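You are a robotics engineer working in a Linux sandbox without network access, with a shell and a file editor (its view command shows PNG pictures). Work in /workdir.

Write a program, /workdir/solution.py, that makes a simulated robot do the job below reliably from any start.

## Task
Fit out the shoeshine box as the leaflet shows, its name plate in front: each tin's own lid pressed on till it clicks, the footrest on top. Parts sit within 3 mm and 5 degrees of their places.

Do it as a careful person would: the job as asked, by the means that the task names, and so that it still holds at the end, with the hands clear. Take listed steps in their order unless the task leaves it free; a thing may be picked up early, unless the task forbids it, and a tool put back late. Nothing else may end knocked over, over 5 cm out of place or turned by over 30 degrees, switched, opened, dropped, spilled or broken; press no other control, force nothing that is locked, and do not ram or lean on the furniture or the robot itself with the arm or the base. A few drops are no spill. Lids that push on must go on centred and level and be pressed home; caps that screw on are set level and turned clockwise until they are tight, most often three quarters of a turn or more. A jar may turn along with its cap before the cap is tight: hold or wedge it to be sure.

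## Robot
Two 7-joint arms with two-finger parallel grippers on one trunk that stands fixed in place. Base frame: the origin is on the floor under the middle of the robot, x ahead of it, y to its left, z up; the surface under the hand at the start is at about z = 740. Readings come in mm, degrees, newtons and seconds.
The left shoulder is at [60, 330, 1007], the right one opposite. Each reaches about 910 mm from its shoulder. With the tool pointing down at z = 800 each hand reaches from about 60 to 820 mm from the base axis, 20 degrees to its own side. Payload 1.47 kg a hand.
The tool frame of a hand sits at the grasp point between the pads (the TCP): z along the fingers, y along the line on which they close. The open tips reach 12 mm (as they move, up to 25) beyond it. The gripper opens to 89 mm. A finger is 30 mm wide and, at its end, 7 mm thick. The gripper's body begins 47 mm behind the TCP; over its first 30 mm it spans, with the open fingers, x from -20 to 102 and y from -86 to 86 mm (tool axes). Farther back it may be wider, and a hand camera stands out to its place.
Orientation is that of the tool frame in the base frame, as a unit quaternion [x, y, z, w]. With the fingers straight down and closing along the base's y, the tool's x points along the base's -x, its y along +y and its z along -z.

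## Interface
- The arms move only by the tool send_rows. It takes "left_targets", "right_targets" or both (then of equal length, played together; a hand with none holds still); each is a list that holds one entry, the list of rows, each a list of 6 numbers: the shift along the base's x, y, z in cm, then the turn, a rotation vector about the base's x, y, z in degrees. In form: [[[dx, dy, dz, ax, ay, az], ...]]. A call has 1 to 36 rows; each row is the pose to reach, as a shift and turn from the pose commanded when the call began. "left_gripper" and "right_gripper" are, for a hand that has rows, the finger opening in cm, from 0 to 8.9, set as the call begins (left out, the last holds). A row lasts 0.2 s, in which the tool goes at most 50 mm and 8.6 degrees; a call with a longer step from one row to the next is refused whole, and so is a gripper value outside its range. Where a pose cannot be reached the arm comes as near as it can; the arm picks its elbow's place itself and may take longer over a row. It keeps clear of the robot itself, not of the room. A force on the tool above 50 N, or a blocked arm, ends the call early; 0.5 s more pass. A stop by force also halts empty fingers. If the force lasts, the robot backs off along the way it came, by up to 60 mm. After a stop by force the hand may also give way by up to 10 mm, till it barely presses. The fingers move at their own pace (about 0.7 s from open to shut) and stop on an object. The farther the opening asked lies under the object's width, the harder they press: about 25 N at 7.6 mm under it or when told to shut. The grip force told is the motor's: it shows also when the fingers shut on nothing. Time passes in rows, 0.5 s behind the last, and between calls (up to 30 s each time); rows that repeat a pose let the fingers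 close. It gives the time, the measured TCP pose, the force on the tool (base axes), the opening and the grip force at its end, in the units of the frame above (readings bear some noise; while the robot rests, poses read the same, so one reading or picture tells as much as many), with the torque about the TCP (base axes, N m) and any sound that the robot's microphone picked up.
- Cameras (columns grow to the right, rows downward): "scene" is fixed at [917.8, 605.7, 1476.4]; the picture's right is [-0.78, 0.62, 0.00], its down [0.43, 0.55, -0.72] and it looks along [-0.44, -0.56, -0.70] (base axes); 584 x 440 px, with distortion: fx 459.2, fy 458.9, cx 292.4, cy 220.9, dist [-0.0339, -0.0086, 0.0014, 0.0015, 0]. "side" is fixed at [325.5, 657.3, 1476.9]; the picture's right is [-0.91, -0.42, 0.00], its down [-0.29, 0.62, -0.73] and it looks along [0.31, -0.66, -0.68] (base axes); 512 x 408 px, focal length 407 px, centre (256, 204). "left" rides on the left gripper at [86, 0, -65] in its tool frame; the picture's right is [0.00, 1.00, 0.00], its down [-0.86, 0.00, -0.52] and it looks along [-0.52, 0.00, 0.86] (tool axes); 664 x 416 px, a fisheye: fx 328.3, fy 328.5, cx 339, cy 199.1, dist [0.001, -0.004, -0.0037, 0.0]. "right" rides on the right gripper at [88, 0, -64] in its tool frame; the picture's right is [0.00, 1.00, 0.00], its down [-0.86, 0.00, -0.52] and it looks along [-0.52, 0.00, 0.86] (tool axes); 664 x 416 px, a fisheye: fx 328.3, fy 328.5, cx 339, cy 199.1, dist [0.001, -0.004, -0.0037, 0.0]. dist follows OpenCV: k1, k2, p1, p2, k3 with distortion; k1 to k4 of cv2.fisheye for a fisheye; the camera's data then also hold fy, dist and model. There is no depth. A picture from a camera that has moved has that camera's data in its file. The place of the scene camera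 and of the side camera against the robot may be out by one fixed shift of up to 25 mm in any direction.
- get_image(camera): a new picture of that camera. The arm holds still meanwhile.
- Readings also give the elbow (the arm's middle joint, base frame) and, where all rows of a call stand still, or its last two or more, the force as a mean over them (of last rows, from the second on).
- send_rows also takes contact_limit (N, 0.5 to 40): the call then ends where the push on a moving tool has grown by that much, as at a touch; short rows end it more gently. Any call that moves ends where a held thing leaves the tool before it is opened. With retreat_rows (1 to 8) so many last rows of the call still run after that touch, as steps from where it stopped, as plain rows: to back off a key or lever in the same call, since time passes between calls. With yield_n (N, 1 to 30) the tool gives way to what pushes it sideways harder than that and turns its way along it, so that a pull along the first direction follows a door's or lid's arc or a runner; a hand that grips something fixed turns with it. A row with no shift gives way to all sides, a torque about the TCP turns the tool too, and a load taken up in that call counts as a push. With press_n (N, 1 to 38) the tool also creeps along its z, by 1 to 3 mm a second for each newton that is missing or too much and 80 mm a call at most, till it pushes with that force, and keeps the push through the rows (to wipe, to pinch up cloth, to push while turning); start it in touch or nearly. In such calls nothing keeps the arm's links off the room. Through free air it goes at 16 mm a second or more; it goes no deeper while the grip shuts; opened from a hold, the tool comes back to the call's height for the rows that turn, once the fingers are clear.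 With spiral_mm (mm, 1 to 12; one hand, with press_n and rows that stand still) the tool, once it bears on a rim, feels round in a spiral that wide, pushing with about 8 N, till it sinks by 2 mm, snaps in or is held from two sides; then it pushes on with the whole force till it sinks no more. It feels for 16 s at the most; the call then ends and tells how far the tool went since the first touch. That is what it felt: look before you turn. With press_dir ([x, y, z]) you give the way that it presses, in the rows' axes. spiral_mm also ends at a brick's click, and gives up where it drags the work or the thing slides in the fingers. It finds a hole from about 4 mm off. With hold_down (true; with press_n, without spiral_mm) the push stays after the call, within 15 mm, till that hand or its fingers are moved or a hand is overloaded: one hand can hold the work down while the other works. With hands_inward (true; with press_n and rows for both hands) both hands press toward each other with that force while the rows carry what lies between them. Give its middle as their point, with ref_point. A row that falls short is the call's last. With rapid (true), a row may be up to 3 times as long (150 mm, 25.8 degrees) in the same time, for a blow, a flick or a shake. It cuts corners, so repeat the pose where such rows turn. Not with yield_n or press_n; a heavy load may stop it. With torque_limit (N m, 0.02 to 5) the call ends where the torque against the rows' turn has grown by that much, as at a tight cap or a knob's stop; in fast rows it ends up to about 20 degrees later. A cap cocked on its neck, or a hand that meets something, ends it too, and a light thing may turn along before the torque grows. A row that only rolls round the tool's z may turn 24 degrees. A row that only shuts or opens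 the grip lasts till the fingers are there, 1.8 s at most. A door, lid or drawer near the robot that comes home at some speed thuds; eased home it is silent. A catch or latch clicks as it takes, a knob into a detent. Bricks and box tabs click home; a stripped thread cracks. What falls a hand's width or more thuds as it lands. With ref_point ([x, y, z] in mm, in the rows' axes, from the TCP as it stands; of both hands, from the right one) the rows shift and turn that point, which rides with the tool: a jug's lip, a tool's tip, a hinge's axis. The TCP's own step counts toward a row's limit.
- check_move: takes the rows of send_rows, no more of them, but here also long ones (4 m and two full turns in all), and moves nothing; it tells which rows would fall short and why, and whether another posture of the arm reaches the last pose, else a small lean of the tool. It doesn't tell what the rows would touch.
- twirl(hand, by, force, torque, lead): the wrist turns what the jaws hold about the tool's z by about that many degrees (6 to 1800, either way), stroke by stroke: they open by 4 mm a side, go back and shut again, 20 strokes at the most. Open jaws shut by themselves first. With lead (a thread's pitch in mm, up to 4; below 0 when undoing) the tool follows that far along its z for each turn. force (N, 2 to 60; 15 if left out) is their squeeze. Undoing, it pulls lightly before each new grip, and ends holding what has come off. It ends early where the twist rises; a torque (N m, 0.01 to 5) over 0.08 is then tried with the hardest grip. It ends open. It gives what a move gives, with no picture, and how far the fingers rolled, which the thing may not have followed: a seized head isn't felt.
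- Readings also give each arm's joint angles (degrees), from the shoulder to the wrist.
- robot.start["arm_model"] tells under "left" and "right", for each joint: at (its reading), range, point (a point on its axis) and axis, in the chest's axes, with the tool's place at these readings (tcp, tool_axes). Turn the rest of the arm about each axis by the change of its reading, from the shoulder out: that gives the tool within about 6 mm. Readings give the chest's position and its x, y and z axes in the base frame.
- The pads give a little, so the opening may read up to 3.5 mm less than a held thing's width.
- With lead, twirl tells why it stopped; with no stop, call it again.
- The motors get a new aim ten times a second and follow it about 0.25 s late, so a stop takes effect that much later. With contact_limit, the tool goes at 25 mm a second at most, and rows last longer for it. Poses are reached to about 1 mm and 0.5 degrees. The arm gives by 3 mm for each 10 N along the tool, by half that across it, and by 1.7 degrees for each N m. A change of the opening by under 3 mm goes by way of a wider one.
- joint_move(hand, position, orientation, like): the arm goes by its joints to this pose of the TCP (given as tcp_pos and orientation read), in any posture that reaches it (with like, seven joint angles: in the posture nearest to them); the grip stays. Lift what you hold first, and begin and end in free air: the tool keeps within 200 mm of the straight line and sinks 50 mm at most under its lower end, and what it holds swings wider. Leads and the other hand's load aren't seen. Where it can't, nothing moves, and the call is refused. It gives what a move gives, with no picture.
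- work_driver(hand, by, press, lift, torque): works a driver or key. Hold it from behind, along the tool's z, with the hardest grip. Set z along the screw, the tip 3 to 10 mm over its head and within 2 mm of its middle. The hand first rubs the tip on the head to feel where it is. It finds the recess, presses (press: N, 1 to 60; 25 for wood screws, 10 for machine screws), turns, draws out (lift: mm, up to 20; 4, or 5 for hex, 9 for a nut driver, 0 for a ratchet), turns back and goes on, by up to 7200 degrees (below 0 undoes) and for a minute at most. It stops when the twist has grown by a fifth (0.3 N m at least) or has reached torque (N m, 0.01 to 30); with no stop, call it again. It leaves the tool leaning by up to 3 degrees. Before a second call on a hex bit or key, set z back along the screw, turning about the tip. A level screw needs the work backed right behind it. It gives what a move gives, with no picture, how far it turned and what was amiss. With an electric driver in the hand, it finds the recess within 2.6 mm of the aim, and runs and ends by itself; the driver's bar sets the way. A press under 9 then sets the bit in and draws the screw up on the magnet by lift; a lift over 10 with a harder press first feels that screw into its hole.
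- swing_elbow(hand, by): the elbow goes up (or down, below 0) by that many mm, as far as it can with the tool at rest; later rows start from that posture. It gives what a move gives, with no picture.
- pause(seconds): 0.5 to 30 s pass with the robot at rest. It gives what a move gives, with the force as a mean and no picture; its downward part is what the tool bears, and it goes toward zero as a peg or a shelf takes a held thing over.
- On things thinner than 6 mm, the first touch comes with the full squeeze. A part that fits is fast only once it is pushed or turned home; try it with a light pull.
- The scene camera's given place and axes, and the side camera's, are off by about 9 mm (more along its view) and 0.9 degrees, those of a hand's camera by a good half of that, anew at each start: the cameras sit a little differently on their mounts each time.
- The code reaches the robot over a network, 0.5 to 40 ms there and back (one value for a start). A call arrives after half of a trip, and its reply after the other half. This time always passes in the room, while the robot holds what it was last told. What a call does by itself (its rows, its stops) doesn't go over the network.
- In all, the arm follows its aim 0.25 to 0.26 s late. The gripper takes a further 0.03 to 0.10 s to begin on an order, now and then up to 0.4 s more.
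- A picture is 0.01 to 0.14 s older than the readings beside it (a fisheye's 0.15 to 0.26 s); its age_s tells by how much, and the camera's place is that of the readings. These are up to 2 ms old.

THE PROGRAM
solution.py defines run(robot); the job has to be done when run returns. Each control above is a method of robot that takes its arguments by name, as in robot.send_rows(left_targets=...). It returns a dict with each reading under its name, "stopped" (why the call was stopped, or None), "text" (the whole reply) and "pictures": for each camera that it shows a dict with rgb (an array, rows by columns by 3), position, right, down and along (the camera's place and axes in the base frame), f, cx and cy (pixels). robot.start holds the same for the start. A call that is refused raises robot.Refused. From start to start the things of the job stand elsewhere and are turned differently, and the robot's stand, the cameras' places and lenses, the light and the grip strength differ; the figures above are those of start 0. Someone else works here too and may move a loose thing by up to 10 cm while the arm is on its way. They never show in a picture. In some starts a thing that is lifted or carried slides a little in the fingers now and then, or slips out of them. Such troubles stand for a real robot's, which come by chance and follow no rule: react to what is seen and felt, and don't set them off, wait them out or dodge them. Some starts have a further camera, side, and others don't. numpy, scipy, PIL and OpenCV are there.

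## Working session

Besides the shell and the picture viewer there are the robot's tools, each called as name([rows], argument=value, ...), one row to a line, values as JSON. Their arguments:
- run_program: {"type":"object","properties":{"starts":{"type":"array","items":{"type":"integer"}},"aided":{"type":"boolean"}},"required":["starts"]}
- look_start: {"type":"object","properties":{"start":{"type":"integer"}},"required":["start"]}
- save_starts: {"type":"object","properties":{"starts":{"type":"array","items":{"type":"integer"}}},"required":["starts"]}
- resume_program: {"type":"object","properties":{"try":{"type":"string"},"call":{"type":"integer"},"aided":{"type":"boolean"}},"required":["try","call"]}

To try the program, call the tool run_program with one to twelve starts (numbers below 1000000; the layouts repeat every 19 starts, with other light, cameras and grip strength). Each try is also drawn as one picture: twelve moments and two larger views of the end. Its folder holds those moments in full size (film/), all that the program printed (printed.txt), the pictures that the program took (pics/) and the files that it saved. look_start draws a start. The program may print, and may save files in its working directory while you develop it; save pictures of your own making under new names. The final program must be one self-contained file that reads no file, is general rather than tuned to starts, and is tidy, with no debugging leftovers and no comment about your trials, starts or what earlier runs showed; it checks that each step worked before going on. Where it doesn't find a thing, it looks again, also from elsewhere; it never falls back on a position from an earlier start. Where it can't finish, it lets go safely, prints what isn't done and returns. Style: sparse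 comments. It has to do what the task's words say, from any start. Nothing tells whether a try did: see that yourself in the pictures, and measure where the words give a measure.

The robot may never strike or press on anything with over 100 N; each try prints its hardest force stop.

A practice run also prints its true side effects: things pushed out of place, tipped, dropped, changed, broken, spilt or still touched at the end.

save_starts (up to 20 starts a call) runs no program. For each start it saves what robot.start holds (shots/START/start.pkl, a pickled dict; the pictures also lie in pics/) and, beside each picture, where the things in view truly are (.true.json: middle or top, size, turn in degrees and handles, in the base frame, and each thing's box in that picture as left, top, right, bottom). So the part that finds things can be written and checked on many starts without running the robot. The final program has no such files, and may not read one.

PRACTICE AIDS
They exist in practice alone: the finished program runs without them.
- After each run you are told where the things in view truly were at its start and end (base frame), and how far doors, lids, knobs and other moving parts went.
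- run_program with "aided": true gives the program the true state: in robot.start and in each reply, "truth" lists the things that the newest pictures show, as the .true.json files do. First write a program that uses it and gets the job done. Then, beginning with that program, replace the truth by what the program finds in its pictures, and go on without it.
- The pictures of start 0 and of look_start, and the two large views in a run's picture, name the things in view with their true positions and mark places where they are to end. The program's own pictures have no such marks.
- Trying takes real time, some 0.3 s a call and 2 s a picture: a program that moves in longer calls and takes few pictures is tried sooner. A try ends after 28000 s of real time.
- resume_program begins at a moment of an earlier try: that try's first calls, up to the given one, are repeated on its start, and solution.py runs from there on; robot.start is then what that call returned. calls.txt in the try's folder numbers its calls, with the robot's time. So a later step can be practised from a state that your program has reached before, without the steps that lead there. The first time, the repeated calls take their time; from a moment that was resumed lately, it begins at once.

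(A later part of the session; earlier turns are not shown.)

```bash
cd /workdir; ls runs; cat runs/0*_start[123][0-9]/printed.txt | cut -c1-250 | head
```

```text
002_start0
003_start0
004_start9
005_start9
006_start0
007_start19
007_start20
007_start21
007_start22
007_start23
007_start24
007_start25
007_start26
007_start27
007_start28
008_start29
008_start30
008_start31
008_start32
008_start33
008_start34
008_start35
008_start36
008_start37
short left [ 596.26551009   99.84619443 1019.01613691] ["left hand out of reach, approached as far as the arm can: row 8 (row 8: the arm would meet the robot's body; short by 14.0 mm and 3.0 degrees)"]
short left [ 567.6    33.   1010.28] ['left hand out of reach, approached as far as the arm can: row 1 (row 1: joint 7 at its end (1 is at the shoulder); short by 21.0 mm and 8.0 degrees)']
short left [601.16844246  13.         971.13002736] ['left hand out of reach, approached as far as the arm can: row 1 (row 1: joint 7 at its end (1 is at the shoulder); short by 18.0 mm and 6.0 degrees)']
short left [642.69111446  31.11886192 979.04027413] ['left hand out of reach, approached as far as the arm can: row 1 (row 1: joint 7 at its end (1 is at the shoulder); short by 14.0 mm and 7.0 degrees)']
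short left [ 613.23236651  307.82031208 1001.05486395] ['left hand out of reach, approached as far as the arm can: row 1 (row 1: joint 7 at its end (1 is at the shoulder); short by 4.0 mm and 7.0 degrees)']
short left [ 613.23236651  207.82031208 1001.05486395] ['right_mean force: [-0.2, -0.3, -0.02]']
short right [ 596.26551009 -333.84619443 1019.01613691] ["right hand out of reach, approached as far as the arm can: row 1 (row 1: the arm would meet the robot's body; short by 41.0 mm and 3.0 degrees)"]
short right [ 567.6  -267.   1010.28] ["right hand out of reach, approached as far as the arm can: row 1 (row 1: the arm would meet the robot's body; short by 24.0 mm and 8.0 degrees)"]
short right [ 601.16844246 -247.          971.13002736] ["right hand out of reach, approached as far as the arm can: row 1 (row 1: the arm would meet the robot's body; short by 19.0 mm and 6.0 degrees)"]
short right [ 642.69111446 -265.11886192  979.04027413] ["right hand out of reach, approached as far as the arm can: row 1 (row 1: the arm would meet the robot's body; short by 15.0 mm and 7.0 degrees)"]
```

```bash
cd /workdir && ls -la . exp runs v | head -150
```

```text
.:
total 68
drwxr-xr-x  8 agent agent 4096 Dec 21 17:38 .
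drwxr-xr-x 22 root  root  4096 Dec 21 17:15 ..
-rw-r--r--  1 agent agent 3168 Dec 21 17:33 calib0.py
-rw-r--r--  1 agent agent 1606 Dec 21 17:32 cam.py
drwxr-xr-x  2 agent agent 4096 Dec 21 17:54 exp
-rw-r--r--  1 agent agent  224 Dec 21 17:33 fix003.npy
-rw-r--r--  1 agent agent 1464 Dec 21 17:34 meas.py
-rw-r--r--  1 agent agent  811 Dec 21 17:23 mont.py
drwxr-xr-x  2 agent agent 4096 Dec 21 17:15 pics
drwxr-xr-x 26 agent agent 4096 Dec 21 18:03 runs
drwxr-xr-x 21 agent agent 4096 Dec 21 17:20 shots
-rw-r--r--  1 agent agent 4299 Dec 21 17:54 solution.py
drwxr-xr-x  3 agent agent 4096 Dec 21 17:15 start0
-rw-r--r--  1 agent agent  786 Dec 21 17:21 tools_truth.py
drwxr-xr-x  2 agent agent 4096 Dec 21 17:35 v

exp:
total 32
drwxr-xr-x 2 agent agent 4096 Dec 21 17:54 .
drwxr-xr-x 8 agent agent 4096 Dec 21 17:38 ..
-rw-r--r-- 1 agent agent 3256 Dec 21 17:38 base.py
-rw-r--r-- 1 agent agent 2579 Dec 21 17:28 e2.py
-rw-r--r-- 1 agent agent 1699 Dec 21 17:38 e3.py
-rw-r--r-- 1 agent agent  876 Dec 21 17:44 e4.py
-rw-r--r-- 1 agent agent 1465 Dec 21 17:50 e5.py
-rw-r--r-- 1 agent agent 1043 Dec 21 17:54 e6.py

runs:
total 104
drwxr-xr-x 26 agent agent 4096 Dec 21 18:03 .
drwxr-xr-x  8 agent agent 4096 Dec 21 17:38 ..
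drwxr-xr-x  4 agent agent 4096 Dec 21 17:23 002_start0
drwxr-xr-x  4 agent agent 4096 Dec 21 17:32 003_start0
drwxr-xr-x  4 agent agent 4096 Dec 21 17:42 004_start9
drwxr-xr-x  4 agent agent 4096 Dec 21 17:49 005_start9
drwxr-xr-x  4 agent agent 4096 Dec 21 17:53 006_start0
drwxr-xr-x  4 agent agent 4096 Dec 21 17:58 007_start19
drwxr-xr-x  4 agent agent 4096 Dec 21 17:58 007_start20
drwxr-xr-x  4 agent agent 4096 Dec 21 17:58 007_start21
drwxr-xr-x  4 agent agent 4096 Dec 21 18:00 007_start22
drwxr-xr-x  4 agent agent 4096 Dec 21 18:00 007_start23
drwxr-xr-x  4 agent agent 4096 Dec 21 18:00 007_start24
drwxr-xr-x  4 agent agent 4096 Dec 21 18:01 007_start25
drwxr-xr-x  4 agent agent 4096 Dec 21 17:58 007_start26
drwxr-xr-x  4 agent agent 4096 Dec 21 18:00 007_start27
drwxr-xr-x  4 agent agent 4096 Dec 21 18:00 007_start28
drwxr-xr-x  4 agent agent 4096 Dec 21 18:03 008_start29
drwxr-xr-x  4 agent agent 4096 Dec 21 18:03 008_start30
drwxr-xr-x  4 agent agent 4096 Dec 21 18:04 008_start31
drwxr-xr-x  4 agent agent 4096 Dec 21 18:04 008_start32
drwxr-xr-x  4 agent agent 4096 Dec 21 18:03 008_start33
drwxr-xr-x  4 agent agent 4096 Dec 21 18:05 008_start34
drwxr-xr-x  4 agent agent 4096 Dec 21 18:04 008_start35
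drwxr-xr-x  4 agent agent 4096 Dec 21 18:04 008_start36
drwxr-xr-x  4 agent agent 4096 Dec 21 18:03 008_start37

v:
total 10336
drwxr-xr-x 2 agent agent    4096 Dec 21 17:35 .
drwxr-xr-x 8 agent agent    4096 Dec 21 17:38 ..
-rw-r--r-- 1 agent agent  914665 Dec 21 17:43 a.png
-rw-r--r-- 1 agent agent 3124992 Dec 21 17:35 b.png
-rw-r--r-- 1 agent agent 2091262 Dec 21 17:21 scenes0.png
-rw-r--r-- 1 agent agent 2080567 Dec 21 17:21 scenes1.png
-rw-r--r-- 1 agent agent 2357877 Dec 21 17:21 scenes2.png
```

```bash
cd /workdir && cat exp/base.py exp/e6.py cam.py tools_truth.py mont.py
```

```text
import numpy as np, pickle, time
from scipy.spatial.transform import Rotation as Rot
DOWN=np.diag([-1.,1,-1])
def rv(v): return Rot.from_rotvec(v,degrees=True).as_matrix()
def ori(yaw,tilt=(0,0)): return rv([tilt[0],tilt[1],0])@rv([0,0,yaw])@DOWN
def pitched(yaw,pitch):
    t=rv([0,0,yaw])@np.array([0,pitch,0.]); return yaw,t[:2]
def split(R,near):
    z=R[:,2]; ax=np.cross([0,0,-1],z); s=np.linalg.norm(ax)
    t=ax/max(s,1e-9)*np.degrees(np.arctan2(s,-z[2]))
    M=rv(t).T@R@DOWN
    yaw=np.degrees(np.arctan2(M[1,0],M[0,0]))
    return near+(yaw-near+180)%360-180,t[:2]
class Bot:
    def __init__(s,robot):
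        s.robot=robot; s.r=robot.start; s.shots=[]; s.yaw={'left':0,'right':0}; s.log=[]
    def pose(s,h): return np.array(s.r[h+'_tcp_pos'],float),Rot.from_quat(s.r[h+'_orientation']).as_matrix()
    def send(s,h,rows,**kw):
        s.r=s.robot.send_rows(**{h+'_targets':[[[float(x) for x in r] for r in rows]]},**kw); return s.r
    def go(s,h,p,yaw,tilt=(0,0),hold=2,step=35,quiet=False,**kw):
        p=np.array(p,float); tilt=np.array(tilt,float)
        p0,R0=s.pose(h); y0,t0=split(R0,s.yaw[h])
        n=int(max(np.linalg.norm(p-p0)/step,(abs(yaw-y0)+np.linalg.norm(tilt-t0))/8,0))+1
        P=[(p0+(p-p0)*k/n,ori(y0+(yaw-y0)*k/n,t0+(tilt-t0)*k/n)) for k in range(1,n+1)]
        P+=[P[-1]]*hold
        pb,Rb=p0,R0
        for i in range(0,len(P),36):
            rows=[[*((q-pb)/10),*Rot.from_matrix(R@Rb.T).as_rotvec(degrees=True)] for q,R in P[i:i+36]]
            r=s.send(h,rows,**kw); pb,Rb=P[i:i+36][-1]
            if r['stopped']: break
        s.yaw[h]=yaw
        q,R=s.pose(h)
        if not quiet: print(h,p.round(1),round(yaw,1),tilt.round(1),'err',(q-p).round(1),Rot.from_matrix(R@ori(yaw,tilt).T).as_rotvec(degrees=True).round(2),r['stopped'],r[h+'_joint angles'],r[h+'_ft_force'],r[h+'_gripper_width'],extra(r))
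        return r
    def pic(s,h,tag=''):
        r=s.robot.get_image(camera=h); p=dict(r['pictures'][h]); p['hand']=h; p['tag']=tag
        if h in s.yaw: p['tcp']=s.pose(h); p['width']=s.r[h+'_gripper_width']
        p['truth']=r.get('truth')
        s.shots.append(p); return p
    def look(s,h,at,dist,yaw,pitch,tag='',**kw):
        y,t=pitched(yaw,pitch); R=ori(y,t)
        p=np.array(at,float)-R@np.array([-.52,0,.856])*dist-R@np.array([86,0,-65])
        s.go(h,p,y,t,**kw); return s.pic(h,tag)
    def save(s): pickle.dump(s.shots,open('shots.pkl','wb'))
def extra(r):
    return [l for l in r['text'].split('\n') if not any(k in l for k in ('clock','tcp_pos','orientation','ft_force','_moment','gripper_width','grip_force','joint angles','_elbow','chest','joints allow'))]
def margin(h,p,R):
    D=np.array(p)-246.8*R[:,2]-[60,330 if h=='left' else -330,1007]; a=D@R[:,2]
    return 648.9-np.hypot(np.sqrt(D@D-a*a)-76,a)
def goR(b,h,p,R,near=None,**kw):
    y,t=split(R,b.yaw[h] if near is None else near); return b.go(h,p,y,t,**kw)
def grip(b,h,w,n=4):
    r=b.send(h,[[0]*6]*n,**{h+'_gripper':w/10}); print('grip',w,r[h+'_gripper_width'],r[h+'_grip_force'],r[h+'_tcp_pos'],r[h+'_ft_force'],r[h+'_moment'],extra(r)); return r
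def tr(r,*names):
    for t in r['truth']:
        if any(n in t['name'] for n in names): print('   TRUTH',t['name'],t['centre'],t['yaw'],t['tilt'],t['foot_top_z'])
def run(robot):
    b=Bot(robot)
    f=[t for t in robot.start['truth'] if t['name']=='footrest'][0]['centre']; bx,by=f[0]+145,f[1]
    for h in ('left','right'):
        p=dict(robot.start['pictures'][h]); p.update(hand=h,tag='start',tcp=b.pose(h),width=89,truth=robot.start['truth']); b.shots.append(p)
    b.go('right',[380,-450,1020],-100,quiet=True)
    for h,sg in (('left',1),('right',-1)):
        for dx,dy,d,yaw,pitch in [(-50,250,380,110,5),(-160,100,380,180,0),(20,80,320,180,30),(0,60,330,235,10),(-30,300,360,250,5),(90,370,350,180,30),(-170,380,380,180,10)]:
            y,t=pitched(sg*yaw,pitch); R=ori(y,t)
            p=np.array([bx+dx,by+sg*dy,750.])-R@np.array([-.52,0,.856])*d-R@np.array([86,0,-65])
            while margin(h,p,R)<20:
                e=np.array([60,sg*330,p[2]])-p; p+=5*e/np.linalg.norm(e)
            r=b.go(h,p,y,t,quiet=True,step=45); b.pic(h,'survey')
            if np.linalg.norm(b.pose(h)[0]-p)>5: print('short',h,p,extra(r)[-1:])
        b.go(h,[380,sg*450,1020],sg*180,quiet=True)
    b.save()
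import numpy as np, cv2, pickle
from scipy.spatial.transform import Rotation as Rot
from scipy.optimize import least_squares
def rv(v): return Rot.from_rotvec(v,degrees=True).as_matrix()
class View:
    def __init__(s,p,fix=np.zeros(6)):
        s.p=p; s.rgb=p['rgb']; s.hand=p.get('hand')
        A=np.array([p['right'],p['down'],p['along']],float).T
        u,_,vt=np.linalg.svd(A); s.R0=u@vt; s.c0=np.array(p['position'],float)
        s.f=np.array([p['f'],p.get('fy',p['f'])]); s.pp=np.array([p['cx'],p['cy']]); s.k=np.array(p['dist'],float)
        s.set(fix)
    def set(s,fix):
        s.c=s.c0+s.R0@fix[:3]; s.R=s.R0@rv(fix[3:6])
    def proj(s,X):
        q=(np.asarray(X,float)-s.c)@s.R
        r=np.hypot(q[...,0],q[...,1])+1e-9; t=np.arctan2(r,q[...,2]); t2=t*t
        d=t*(1+t2*(s.k[0]+t2*(s.k[1]+t2*(s.k[2]+t2*s.k[3]))))
        d=np.where(t>1.45,9,d)
        return q[...,:2]*(d/r)[...,None]*s.f+s.pp
    def ray(s,uv):
        m=(np.asarray(uv,float)-s.pp)/s.f; d=np.hypot(m[...,0],m[...,1])+1e-9; t=d.copy()
        for _ in range(6):
            t2=t*t; t=d/(1+t2*(s.k[0]+t2*(s.k[1]+t2*(s.k[2]+t2*s.k[3]))))
        return np.concatenate([m*(np.sin(t)/d)[...,None],np.cos(t)[...,None]],-1)@s.R.T
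    def hit(s,uv,z):
        d=s.ray(uv); return s.c+d*((z-s.c[2])/d[...,2])[...,None]
    def plane(s,o,eu,ev,nu,nv,img=None,interp=cv2.INTER_CUBIC):
        X=np.array(o,float)+np.arange(nu)[None,:,None]*np.array(eu,float)+np.arange(nv)[:,None,None]*np.array(ev,float)
        m=s.proj(X).astype(np.float32)
        return cv2.remap(s.rgb if img is None else img,m[...,0],m[...,1],interp)
import json,glob,pickle
def truth(s):
    d={}
    out=[]
    for f in sorted(glob.glob(f'shots/{s}/pics/*.true.json')):
        for t in json.load(open(f))['things']:
            k=(t['name'],tuple(t['centre']))
            if k not in d: d[k]=t; out.append(t)
    return out
if __name__=='__main__':
    for s in range(19):
        st=pickle.load(open(f'shots/{s}/start.pkl','rb'))
        print('==',s,st['left_tcp_pos'],st['right_tcp_pos'],st['left_orientation'],st['chest position'])
        for t in sorted(truth(s),key=lambda t:t['name']):
            print('  %-28s'%t['name'],[int(x) for x in t['centre']],[int(x) for x in t['size']],int(t['yaw']),t['tilt'],t['foot_top_z'], {k:v for k,v in t.items() if k not in('name','centre','size','yaw','tilt','foot_top_z','box')} or '')
import sys
from PIL import Image, ImageDraw
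def mont(files,out,cols=2,scale=1.0,rot=True,crop=None):
    ims=[]
    for f in files:
        im=Image.open(f).convert('RGB') if isinstance(f,str) else Image.fromarray(f)
        if crop: im=im.crop(crop)
        if rot: im=im.rotate(180)
        if scale!=1: im=im.resize((int(im.width*scale),int(im.height*scale)),Image.LANCZOS)
        if isinstance(f,str): ImageDraw.Draw(im).text((3,3),f.split('/')[-1],fill=(255,255,0))
        ims.append(im)
    w=max(i.width for i in ims);h=max(i.height for i in ims)
    W=Image.new('RGB',(w*min(cols,len(ims)),h*((len(ims)+cols-1)//cols)))
    for i,im in enumerate(ims): W.paste(im,(w*(i%cols),h*(i//cols)))
    W.save(out)
if __name__=='__main__':
    mont(sys.argv[4:],sys.argv[1],int(sys.argv[2]),float(sys.argv[3]))
```

```bash
cd /workdir && cat calib0.py meas.py && python3 - <<'E'
import pickle
for s in range(19):
    st=pickle.load(open(f'shots/{s}/start.pkl','rb'))
    print(s,st['left_tcp_pos'],st['left_orientation'],st['left_joint angles'],'|',st['right_tcp_pos'],st['right_joint angles'],st['chest position'])
print(st['arm_model'])
print(st.keys())
E
```

```text
from cam import *
import time
S=pickle.load(open('runs/003_start0/shots.pkl','rb'))
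def fingermask(S,h):
    ims=[cv2.cvtColor(p['rgb'],cv2.COLOR_RGB2GRAY) for p in S if p['hand']==h and p['width']>85]
    m=(np.percentile(ims,70,axis=0)<45).astype(np.uint8)
    return 1-cv2.dilate(m,np.ones((15,15)))
M={h:fingermask(S,h) for h in('left','right')}
V=[View(p) for p in S]
sift=cv2.SIFT_create(1500,contrastThreshold=0.02)
def feats(v):
    res=max(0.6,(v.c[2]-760)/330*0.9); c=v.hit([[332,200]],760)[0]
    n=int(800)
    o=c-[n/2*res,n/2*res,0]
    g=cv2.cvtColor(v.rgb,cv2.COLOR_RGB2GRAY); g=np.clip(g*(110/np.median(g)),0,255).astype(np.uint8)
    im=v.plane(o,[res,0,0],[0,res,0],n,n,g); m=v.plane(o,[res,0,0],[0,res,0],n,n,M[v.hand],cv2.INTER_NEAREST)
    m=cv2.erode(m,np.ones((11,11)))
    k,d=sift.detectAndCompute(im,m)
    P=np.array([[*(np.array(x.pt)-0.25)*res,0] for x in k])+o
    return v.proj(P),d
idx=[i for i,p in enumerate(S) if p['tag'] in('survey','part')]
t=time.time()
F={i:feats(V[i]) for i in idx}
print('feat',time.time()-t,[len(F[i][0]) for i in idx])
pairs=[]
bf=cv2.BFMatcher()
def gap(c1,d1,c2,d2):
    n=np.cross(d1,d2); nn=np.linalg.norm(n,axis=1)
    b=c2-c1
    t1=(np.cross(b,d2)*n).sum(1)/nn**2; t2=(np.cross(b,d1)*n).sum(1)/nn**2
    return (b*n).sum(1)/nn,t1,t2
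for i in idx:
    for j in idx:
        if j<=i: continue
        m=bf.knnMatch(F[i][1],F[j][1],k=2)
        m=np.array([(a.queryIdx,a.trainIdx) for a,b in m if a.distance<0.7*b.distance])
        if len(m)<5: continue
        u1,u2=F[i][0][m[:,0]],F[j][0][m[:,1]]
        g,t1,t2=gap(V[i].c[None],V[i].ray(u1),V[j].c[None],V[j].ray(u2))
        X=V[i].c+V[i].ray(u1)*t1[:,None]
        ok=(abs(g)<20)&(t1>50)&(t2>50)&(X[:,2]>700)&(X[:,2]<850)&(X[:,0]>200)
        if ok.sum()>3: pairs.append((i,j,u1[ok],u2[ok]))
print(len(pairs),sum(len(p[2]) for p in pairs),time.time()-t)
def solve(pairs,perview=False):
    I=np.concatenate([[p[0]]*len(p[2]) for p in pairs]);J=np.concatenate([[p[1]]*len(p[2]) for p in pairs])
    for v in V: v.set(np.zeros(6))
    D1=np.concatenate([V[p[0]].ray(p[2])@V[p[0]].R for p in pairs]);D2=np.concatenate([V[p[1]].ray(p[3])@V[p[1]].R for p in pairs])
    def res(x,full=False):
        for n,v in enumerate(V): v.set(x[:6] if v.hand=='left' else x[6:12])
        C=np.array([v.c for v in V]);R=np.array([v.R for v in V])
        d1=np.einsum('nij,nj->ni',R[I],D1)
        g,t1,t2=gap(C[I],d1,C[J],np.einsum('nij,nj->ni',R[J],D2))
        if full: return g,C[I]+d1*t1[:,None]
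        return np.concatenate([g/np.hypot(t1,t2)*328,x*np.tile([.2]*3+[2]*3,2)*.3])
    x=np.zeros(12)
    for fs in (3,1,.4):
        r=least_squares(res,x,loss='cauchy',f_scale=fs); x=r.x
    e=res(x)[:-12]
    print(x.round(2),'med px',np.median(abs(e)).round(3),len(e))
    return x,res(x,True)
x,(g,X)=solve(pairs)
np.save('fix003.npy',x)
h,e=np.histogram(X[abs(g)<.3,2],np.arange(735,805,1)); print([(int(a),b) for a,b in zip(e,h.tolist()) if b>25])
for sub in ([0,1,2,3,4,5,6,27,28,29,30,31,32,33],[7,8,9,10,11,12,34,35,36,37,38,39],list(range(22)),list(range(27,46)),[1,3,5,8,28,30,32,35]):
    solve([p for p in pairs if p[0] in sub and p[1] in sub])
from cam import *
from PIL import Image
S=pickle.load(open('runs/003_start0/shots.pkl','rb')); x=np.load('fix003.npy')
V=[View(p,x[:6] if p['hand']=='left' else x[6:]) for p in S]
def grid(v,o,eu,ev,ur,vr,res=0.1,step=5,gain=None):
    o=np.array(o,float);eu=np.array(eu,float);ev=np.array(ev,float)
    nu=int((ur[1]-ur[0])/res);nv=int((vr[1]-vr[0])/res)
    im=v.plane(o+eu*ur[0]+ev*vr[1],eu*res,-ev*res,nu,nv)
    g=gain or 235/np.percentile(im,98)
    im=(255*np.clip(im*g/255.,0,1)**0.8).astype(np.uint8)
    ov=im.copy()
    for u in range(int(np.ceil(ur[0]/step))*step,int(ur[1]),step):
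        p=int(round((u-ur[0])/res)); cv2.line(ov,(p,0),(p,nv),(0,255,255),1)
    for w in range(int(np.ceil(vr[0]/step))*step,int(vr[1]),step):
        p=int(round((vr[1]-w)/res)); cv2.line(ov,(0,p),(nu,p),(0,255,255),1)
    im=cv2.addWeighted(im,.75,ov,.25,0)
    for u in range(int(np.ceil(ur[0]/step))*step,int(ur[1]),step):
        cv2.putText(im,str(u),(int((u-ur[0])/res)+1,10),0,.33,(255,255,0))
    for w in range(int(np.ceil(vr[0]/step))*step,int(vr[1]),step):
        cv2.putText(im,str(w),(0,int((vr[1]-w)/res)-1),0,.33,(255,255,0))
    return im
def save(rows,f='v/a.png'):
    R=[]
    for r in rows:
        h=max(i.shape[0] for i in r); R.append(np.hstack([np.pad(i,((0,h-i.shape[0]),(0,4),(0,0))) for i in r]))
    w=max(i.shape[1] for i in R)
    Image.fromarray(np.vstack([np.pad(i,((0,4),(0,w-i.shape[1]),(0,0))) for i in R])).save(f)
X,Y,Z=np.eye(3)
0 [448.9, 112.5, 1044.0] [0.0, 1.0, 0.0, 0.0] [27.3, -6.5, 1.9, 111.4, 0.2, 75.1, -150.9] | [439.9, -290.9, 1028.9] [65.6, -30.9, -48.2, 124.6, -23.0, 78.1, -153.2] [-0.1, -0.1, 1006.9]
1 [388.2, 51.8, 1099.9] [0.0, 1.0, -0.001, 0.001] [35.9, -9.2, 3.9, 105.1, 0.7, 84.0, -140.3] | [437.3, -319.8, 1028.5] [65.1, -34.5, -50.1, 125.1, -26.2, 79.8, -154.5] [-0.1, 0.1, 1006.9]
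2 [451.7, 100.5, 1016.6] [0.0, 1.0, 0.0, 0.0] [27.4, -4.6, 2.8, 113.8, 0.2, 70.8, -149.8] | [449.2, -361.3, 1075.0] [-60.8, -26.2, 44.5, 116.0, 18.2, 83.7, 158.5] [-0.1, 0.1, 1007.1]
3 [364.1, 144.2, 1104.5] [0.0, 1.0, 0.0, 0.0] [60.7, -25.5, -22.2, 116.8, -9.4, 87.1, -139.0] | [350.5, -174.7, 1102.7] [63.0, -32.2, -24.7, 120.9, -12.9, 88.9, -138.0] [-0.1, 0.0, 1006.9]
4 [439.9, 143.8, 1004.4] [0.0, 1.0, 0.0, 0.0] [39.9, -10.4, -12.8, 121.7, -2.5, 68.5, -151.8] | [418.0, -198.8, 1016.0] [80.2, -31.2, -49.2, 126.6, -23.8, 76.2, -138.5] [-0.1, -0.1, 1007.1]
5 [428.7, 174.8, 1032.4] [0.0, 1.0, 0.0, 0.0] [39.3, -15.8, -14.5, 121.9, -4.1, 73.4, -153.5] | [549.4, -264.8, 1002.7] [-68.2, 28.2, 89.9, 105.5, -29.2, 76.3, -150.8] [-0.1, 0.1, 1007.2]
6 [382.9, 82.5, 1059.3] [0.0, 1.0, 0.0, 0.0] [42.1, -14.1, -4.1, 116.5, -1.0, 77.6, -141.6] | [413.1, -208.5, 1083.1] [79.5, -32.4, -44.9, 117.1, -22.3, 87.3, -139.5] [0.1, -0.1, 1007.0]
7 [427.1, 178.5, 1020.5] [0.0, 1.0, 0.0, 0.0] [39.0, -16.2, -14.7, 124.2, -4.3, 71.5, -153.8] | [400.2, -232.6, 1089.8] [77.4, -37.4, -42.8, 118.7, -24.4, 90.5, -139.2] [0.2, -0.0, 1007.1]
8 [353.6, 168.2, 1092.7] [0.0, 1.0, 0.0, 0.0] [61.3, -30.8, -23.7, 122.0, -11.9, 86.7, -138.6] | [438.9, -146.3, 1026.5] [83.3, -18.6, -50.5, 118.5, -14.8, 74.1, -141.6] [-0.0, -0.0, 1006.9]
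9 [415.9, 203.1, 1015.5] [0.0, 1.0, 0.0, 0.0] [38.0, -20.1, -16.0, 128.3, -5.7, 71.2, -155.2] | [374.3, -115.0, 1082.4] [61.3, -20.7, -21.9, 117.0, -7.7, 82.4, -138.4] [-0.0, -0.1, 1006.9]
10 [426.2, 179.7, 1059.5] [0.0, 1.0, 0.0, 0.0] [39.1, -16.7, -14.4, 118.3, -4.2, 78.0, -153.8] | [404.9, -224.4, 1060.7] [77.4, -36.4, -44.6, 122.8, -24.7, 85.3, -138.9] [0.1, 0.1, 1007.0]
11 [359.5, 155.1, 1084.9] [0.0, 1.0, 0.0, 0.0] [61.6, -28.3, -23.6, 121.7, -11.0, 84.7, -138.4] | [403.4, -226.7, 1099.2] [78.3, -35.7, -43.0, 116.4, -23.5, 91.3, -139.5] [0.1, -0.1, 1007.2]
12 [436.4, 153.8, 1025.1] [0.0, 1.0, 0.0, 0.0] [73.1, -17.0, -42.5, 119.9, -11.9, 73.1, -144.7] | [444.1, -254.8, 1093.0] [94.4, -43.4, -55.5, 110.8, -34.7, 96.1, -136.4] [-0.1, 0.0, 1007.0]
13 [383.0, 81.2, 1102.0] [0.0, 1.0, 0.0, 0.0] [42.2, -13.4, -3.9, 108.8, -0.9, 84.5, -141.5] | [370.1, -277.8, 1103.2] [73.8, -47.0, -38.9, 121.4, -27.6, 97.4, -139.0] [-0.1, -0.0, 1006.9]
14 [385.0, 71.6, 1093.6] [-0.001, 1.0, 0.0, 0.0] [37.6, -12.1, 0.8, 108.9, 0.2, 83.1, -141.6] | [411.9, -211.1, 1048.1] [89.0, -40.6, -51.4, 122.5, -30.7, 86.3, -132.4] [-0.0, 0.1, 1007.0]
15 [454.1, 89.3, 1018.9] [0.0, 1.0, 0.0, 0.0] [27.9, -3.1, 3.4, 111.9, 0.2, 71.2, -148.7] | [491.6, -418.4, 1023.5] [-55.3, -9.8, 40.6, 115.5, 6.7, 72.1, 162.9] [-0.0, -0.1, 1007.0]
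16 [437.7, 150.3, 1056.2] [0.0, 1.0, 0.0, 0.0] [40.4, -12.2, -13.3, 114.8, -2.9, 77.1, -152.0] | [396.6, -238.6, 1087.0] [76.7, -38.8, -42.4, 120.0, -25.0, 90.6, -139.1] [0.1, -0.0, 1007.3]
17 [421.6, 191.2, 1027.3] [0.0, 1.0, 0.0, 0.0] [38.7, -18.4, -15.4, 124.9, -5.0, 72.9, -154.5] | [438.7, -148.0, 999.7] [83.5, -18.2, -51.9, 122.5, -15.2, 69.6, -141.6] [0.0, 0.1, 1007.0]
18 [451.9, 100.0, 1051.6] [0.0, 1.0, 0.0, 0.0] [30.3, -4.9, 0.1, 108.4, 0.0, 76.5, -149.6] | [389.2, -250.5, 1083.4] [63.6, -35.8, -35.5, 122.6, -19.9, 88.0, -145.7] [0.2, -0.0, 1006.9]
{'left': {'at': [30.27, -4.89, 0.15, 108.44, 0.01, 76.45, -149.57], 'range': [[-175.0, 175.0], [-116.0, 118.0], [-175.0, 175.0], [-3.0, 181.0], [-175.0, 175.0], [-95.0, 178.0], [-175.0, 175.0]], 'point': [[60.0, 330.0, 0.0], [60.0, 330.0, 0.0], [38.4, 342.6, 291.9], [83.5, 316.1, 296.4], [386.3, 138.4, 291.6], [386.3, 138.4, 291.6], [451.9, 99.9, 194.6]], 'axis': [[0.0, 0.0, -1.0], [0.504, 0.8637, 0.0], [0.0737, -0.043, -0.9964], [0.5062, 0.8624, 0.0002], [-0.8385, 0.4921, 0.2342], [0.5062, 0.8624, 0.0], [0.0, 0.0001, 1.0]], 'slides': [False, False, False, False, False, False, False], 'tcp': [451.9, 99.9, 44.8], 'tool_axes': [[-1.0, -0.0003, 0.0], [-0.0003, 1.0, -0.0001], [0.0, -0.0001, -1.0]]}, 'right': {'at': [63.62, -35.84, -35.5, 122.6, -19.89, 87.98, -145.71], 'range': [[-175.0, 175.0], [-116.0, 118.0], [-175.0, 175.0], [-3.0, 181.0], [-175.0, 175.0], [-95.0, 178.0], [-175.0, 175.0]], 'point': [[60.0, -330.0, 0.0], [60.0, -330.0, 0.0], [-16.2, -483.7, 237.5], [26.5, -466.2, 262.6], [326.2, -293.6, 323.3], [326.2, -293.6, 323.3], [389.0, -250.8, 226.3]], 'axis': [[0.0, 0.0, 1.0], [-0.8958, 0.4444, 0.0], [-0.2602, -0.5245, 0.8107], [-0.5201, 0.7835, 0.34], [0.8255, 0.5633, -0.0352], [-0.5636, 0.826, -0.0001], [0.0001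, 0.0, -1.0]], 'slides': [False, False, False, False, False, False, False], 'tcp': [389.0, -250.8, 76.5], 'tool_axes': [[-1.0, -0.0003, -0.0001], [-0.0003, 1.0, 0.0], [0.0001, 0.0, -1.0]]}}
dict_keys(['stopped', 'text', 'clock', 'left_tcp_pos', 'left_orientation', 'left_ft_force', 'left_moment', 'left_gripper_width', 'left_grip_force', 'left_joint angles', 'left_elbow', 'right_tcp_pos', 'right_orientation', 'right_ft_force', 'right_moment', 'right_gripper_width', 'right_grip_force', 'right_joint angles', 'right_elbow', 'chest position', 'chest axes', 'pictures', 'arm_model'])
```

```bash
cd /workdir && head -c 2500 runs/007_start19/printed.txt; echo; head -c 1500 runs/007_start20/printed.txt; echo; head -20 runs/007_start19/calls.txt
```

```text
short left [ 596.26551009   99.84619443 1019.01613691] ["left hand out of reach, approached as far as the arm can: row 8 (row 8: the arm would meet the robot's body; short by 14.0 mm and 3.0 degrees)"]
short left [ 567.6    33.   1010.28] ['left hand out of reach, approached as far as the arm can: row 1 (row 1: joint 7 at its end (1 is at the shoulder); short by 21.0 mm and 8.0 degrees)']
short left [601.16844246  13.         971.13002736] ['left hand out of reach, approached as far as the arm can: row 1 (row 1: joint 7 at its end (1 is at the shoulder); short by 18.0 mm and 6.0 degrees)']
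short left [642.69111446  31.11886192 979.04027413] ['left hand out of reach, approached as far as the arm can: row 1 (row 1: joint 7 at its end (1 is at the shoulder); short by 14.0 mm and 7.0 degrees)']
short left [ 613.23236651  307.82031208 1001.05486395] ['left hand out of reach, approached as far as the arm can: row 1 (row 1: joint 7 at its end (1 is at the shoulder); short by 4.0 mm and 7.0 degrees)']

short left [ 613.23236651  207.82031208 1001.05486395] ['right_mean force: [-0.2, -0.3, -0.02]']
short right [ 596.26551009 -333.84619443 1019.01613691] ["right hand out of reach, approached as far as the arm can: row 1 (row 1: the arm would meet the robot's body; short by 41.0 mm and 3.0 degrees)"]
short right [ 567.6  -267.   1010.28] ["right hand out of reach, approached as far as the arm can: row 1 (row 1: the arm would meet the robot's body; short by 24.0 mm and 8.0 degrees)"]
short right [ 601.16844246 -247.          971.13002736] ["right hand out of reach, approached as far as the arm can: row 1 (row 1: the arm would meet the robot's body; short by 19.0 mm and 6.0 degrees)"]
short right [ 642.69111446 -265.11886192  979.04027413] ["right hand out of reach, approached as far as the arm can: row 1 (row 1: the arm would meet the robot's body; short by 15.0 mm and 7.0 degrees)"]
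short right [ 613.23236651 -541.82031208 1001.05486395] ["right hand out of reach, approached as far as the arm can: row 1 (row 1: the arm would meet the robot's body; short by 11.0 mm and 8.0 degrees)"]
short right [ 671.83843876 -537.         1001.16955973] ["right hand out of reach, approached as far as the arm can: row 1 (row 1: the arm would meet the robot's body; short by 21.0 mm and 6.0 degrees)"]
short right [ 510.70739755 -547.         1025.70489858] ["right hand out of reach, approached as far as the arm can: row 1 (row 1: the arm would meet the robot's body; short by 12.0 mm and 7.0 degr
1 3.6 s send_rows
2 6.7 s send_rows
3 6.7 s get_image
4 8.2 s send_rows
5 8.2 s get_image
6 8.9 s send_rows
7 8.9 s get_image
8 9.7 s send_rows
9 9.7 s get_image
10 10.5 s send_rows
11 10.5 s get_image
12 18.2 s send_rows
13 18.2 s get_image
14 20.0 s send_rows
15 20.0 s get_image
16 22.1 s send_rows
17 24.5 s send_rows
18 24.5 s get_image
19 27.4 s send_rows
20 27.4 s get_image
```

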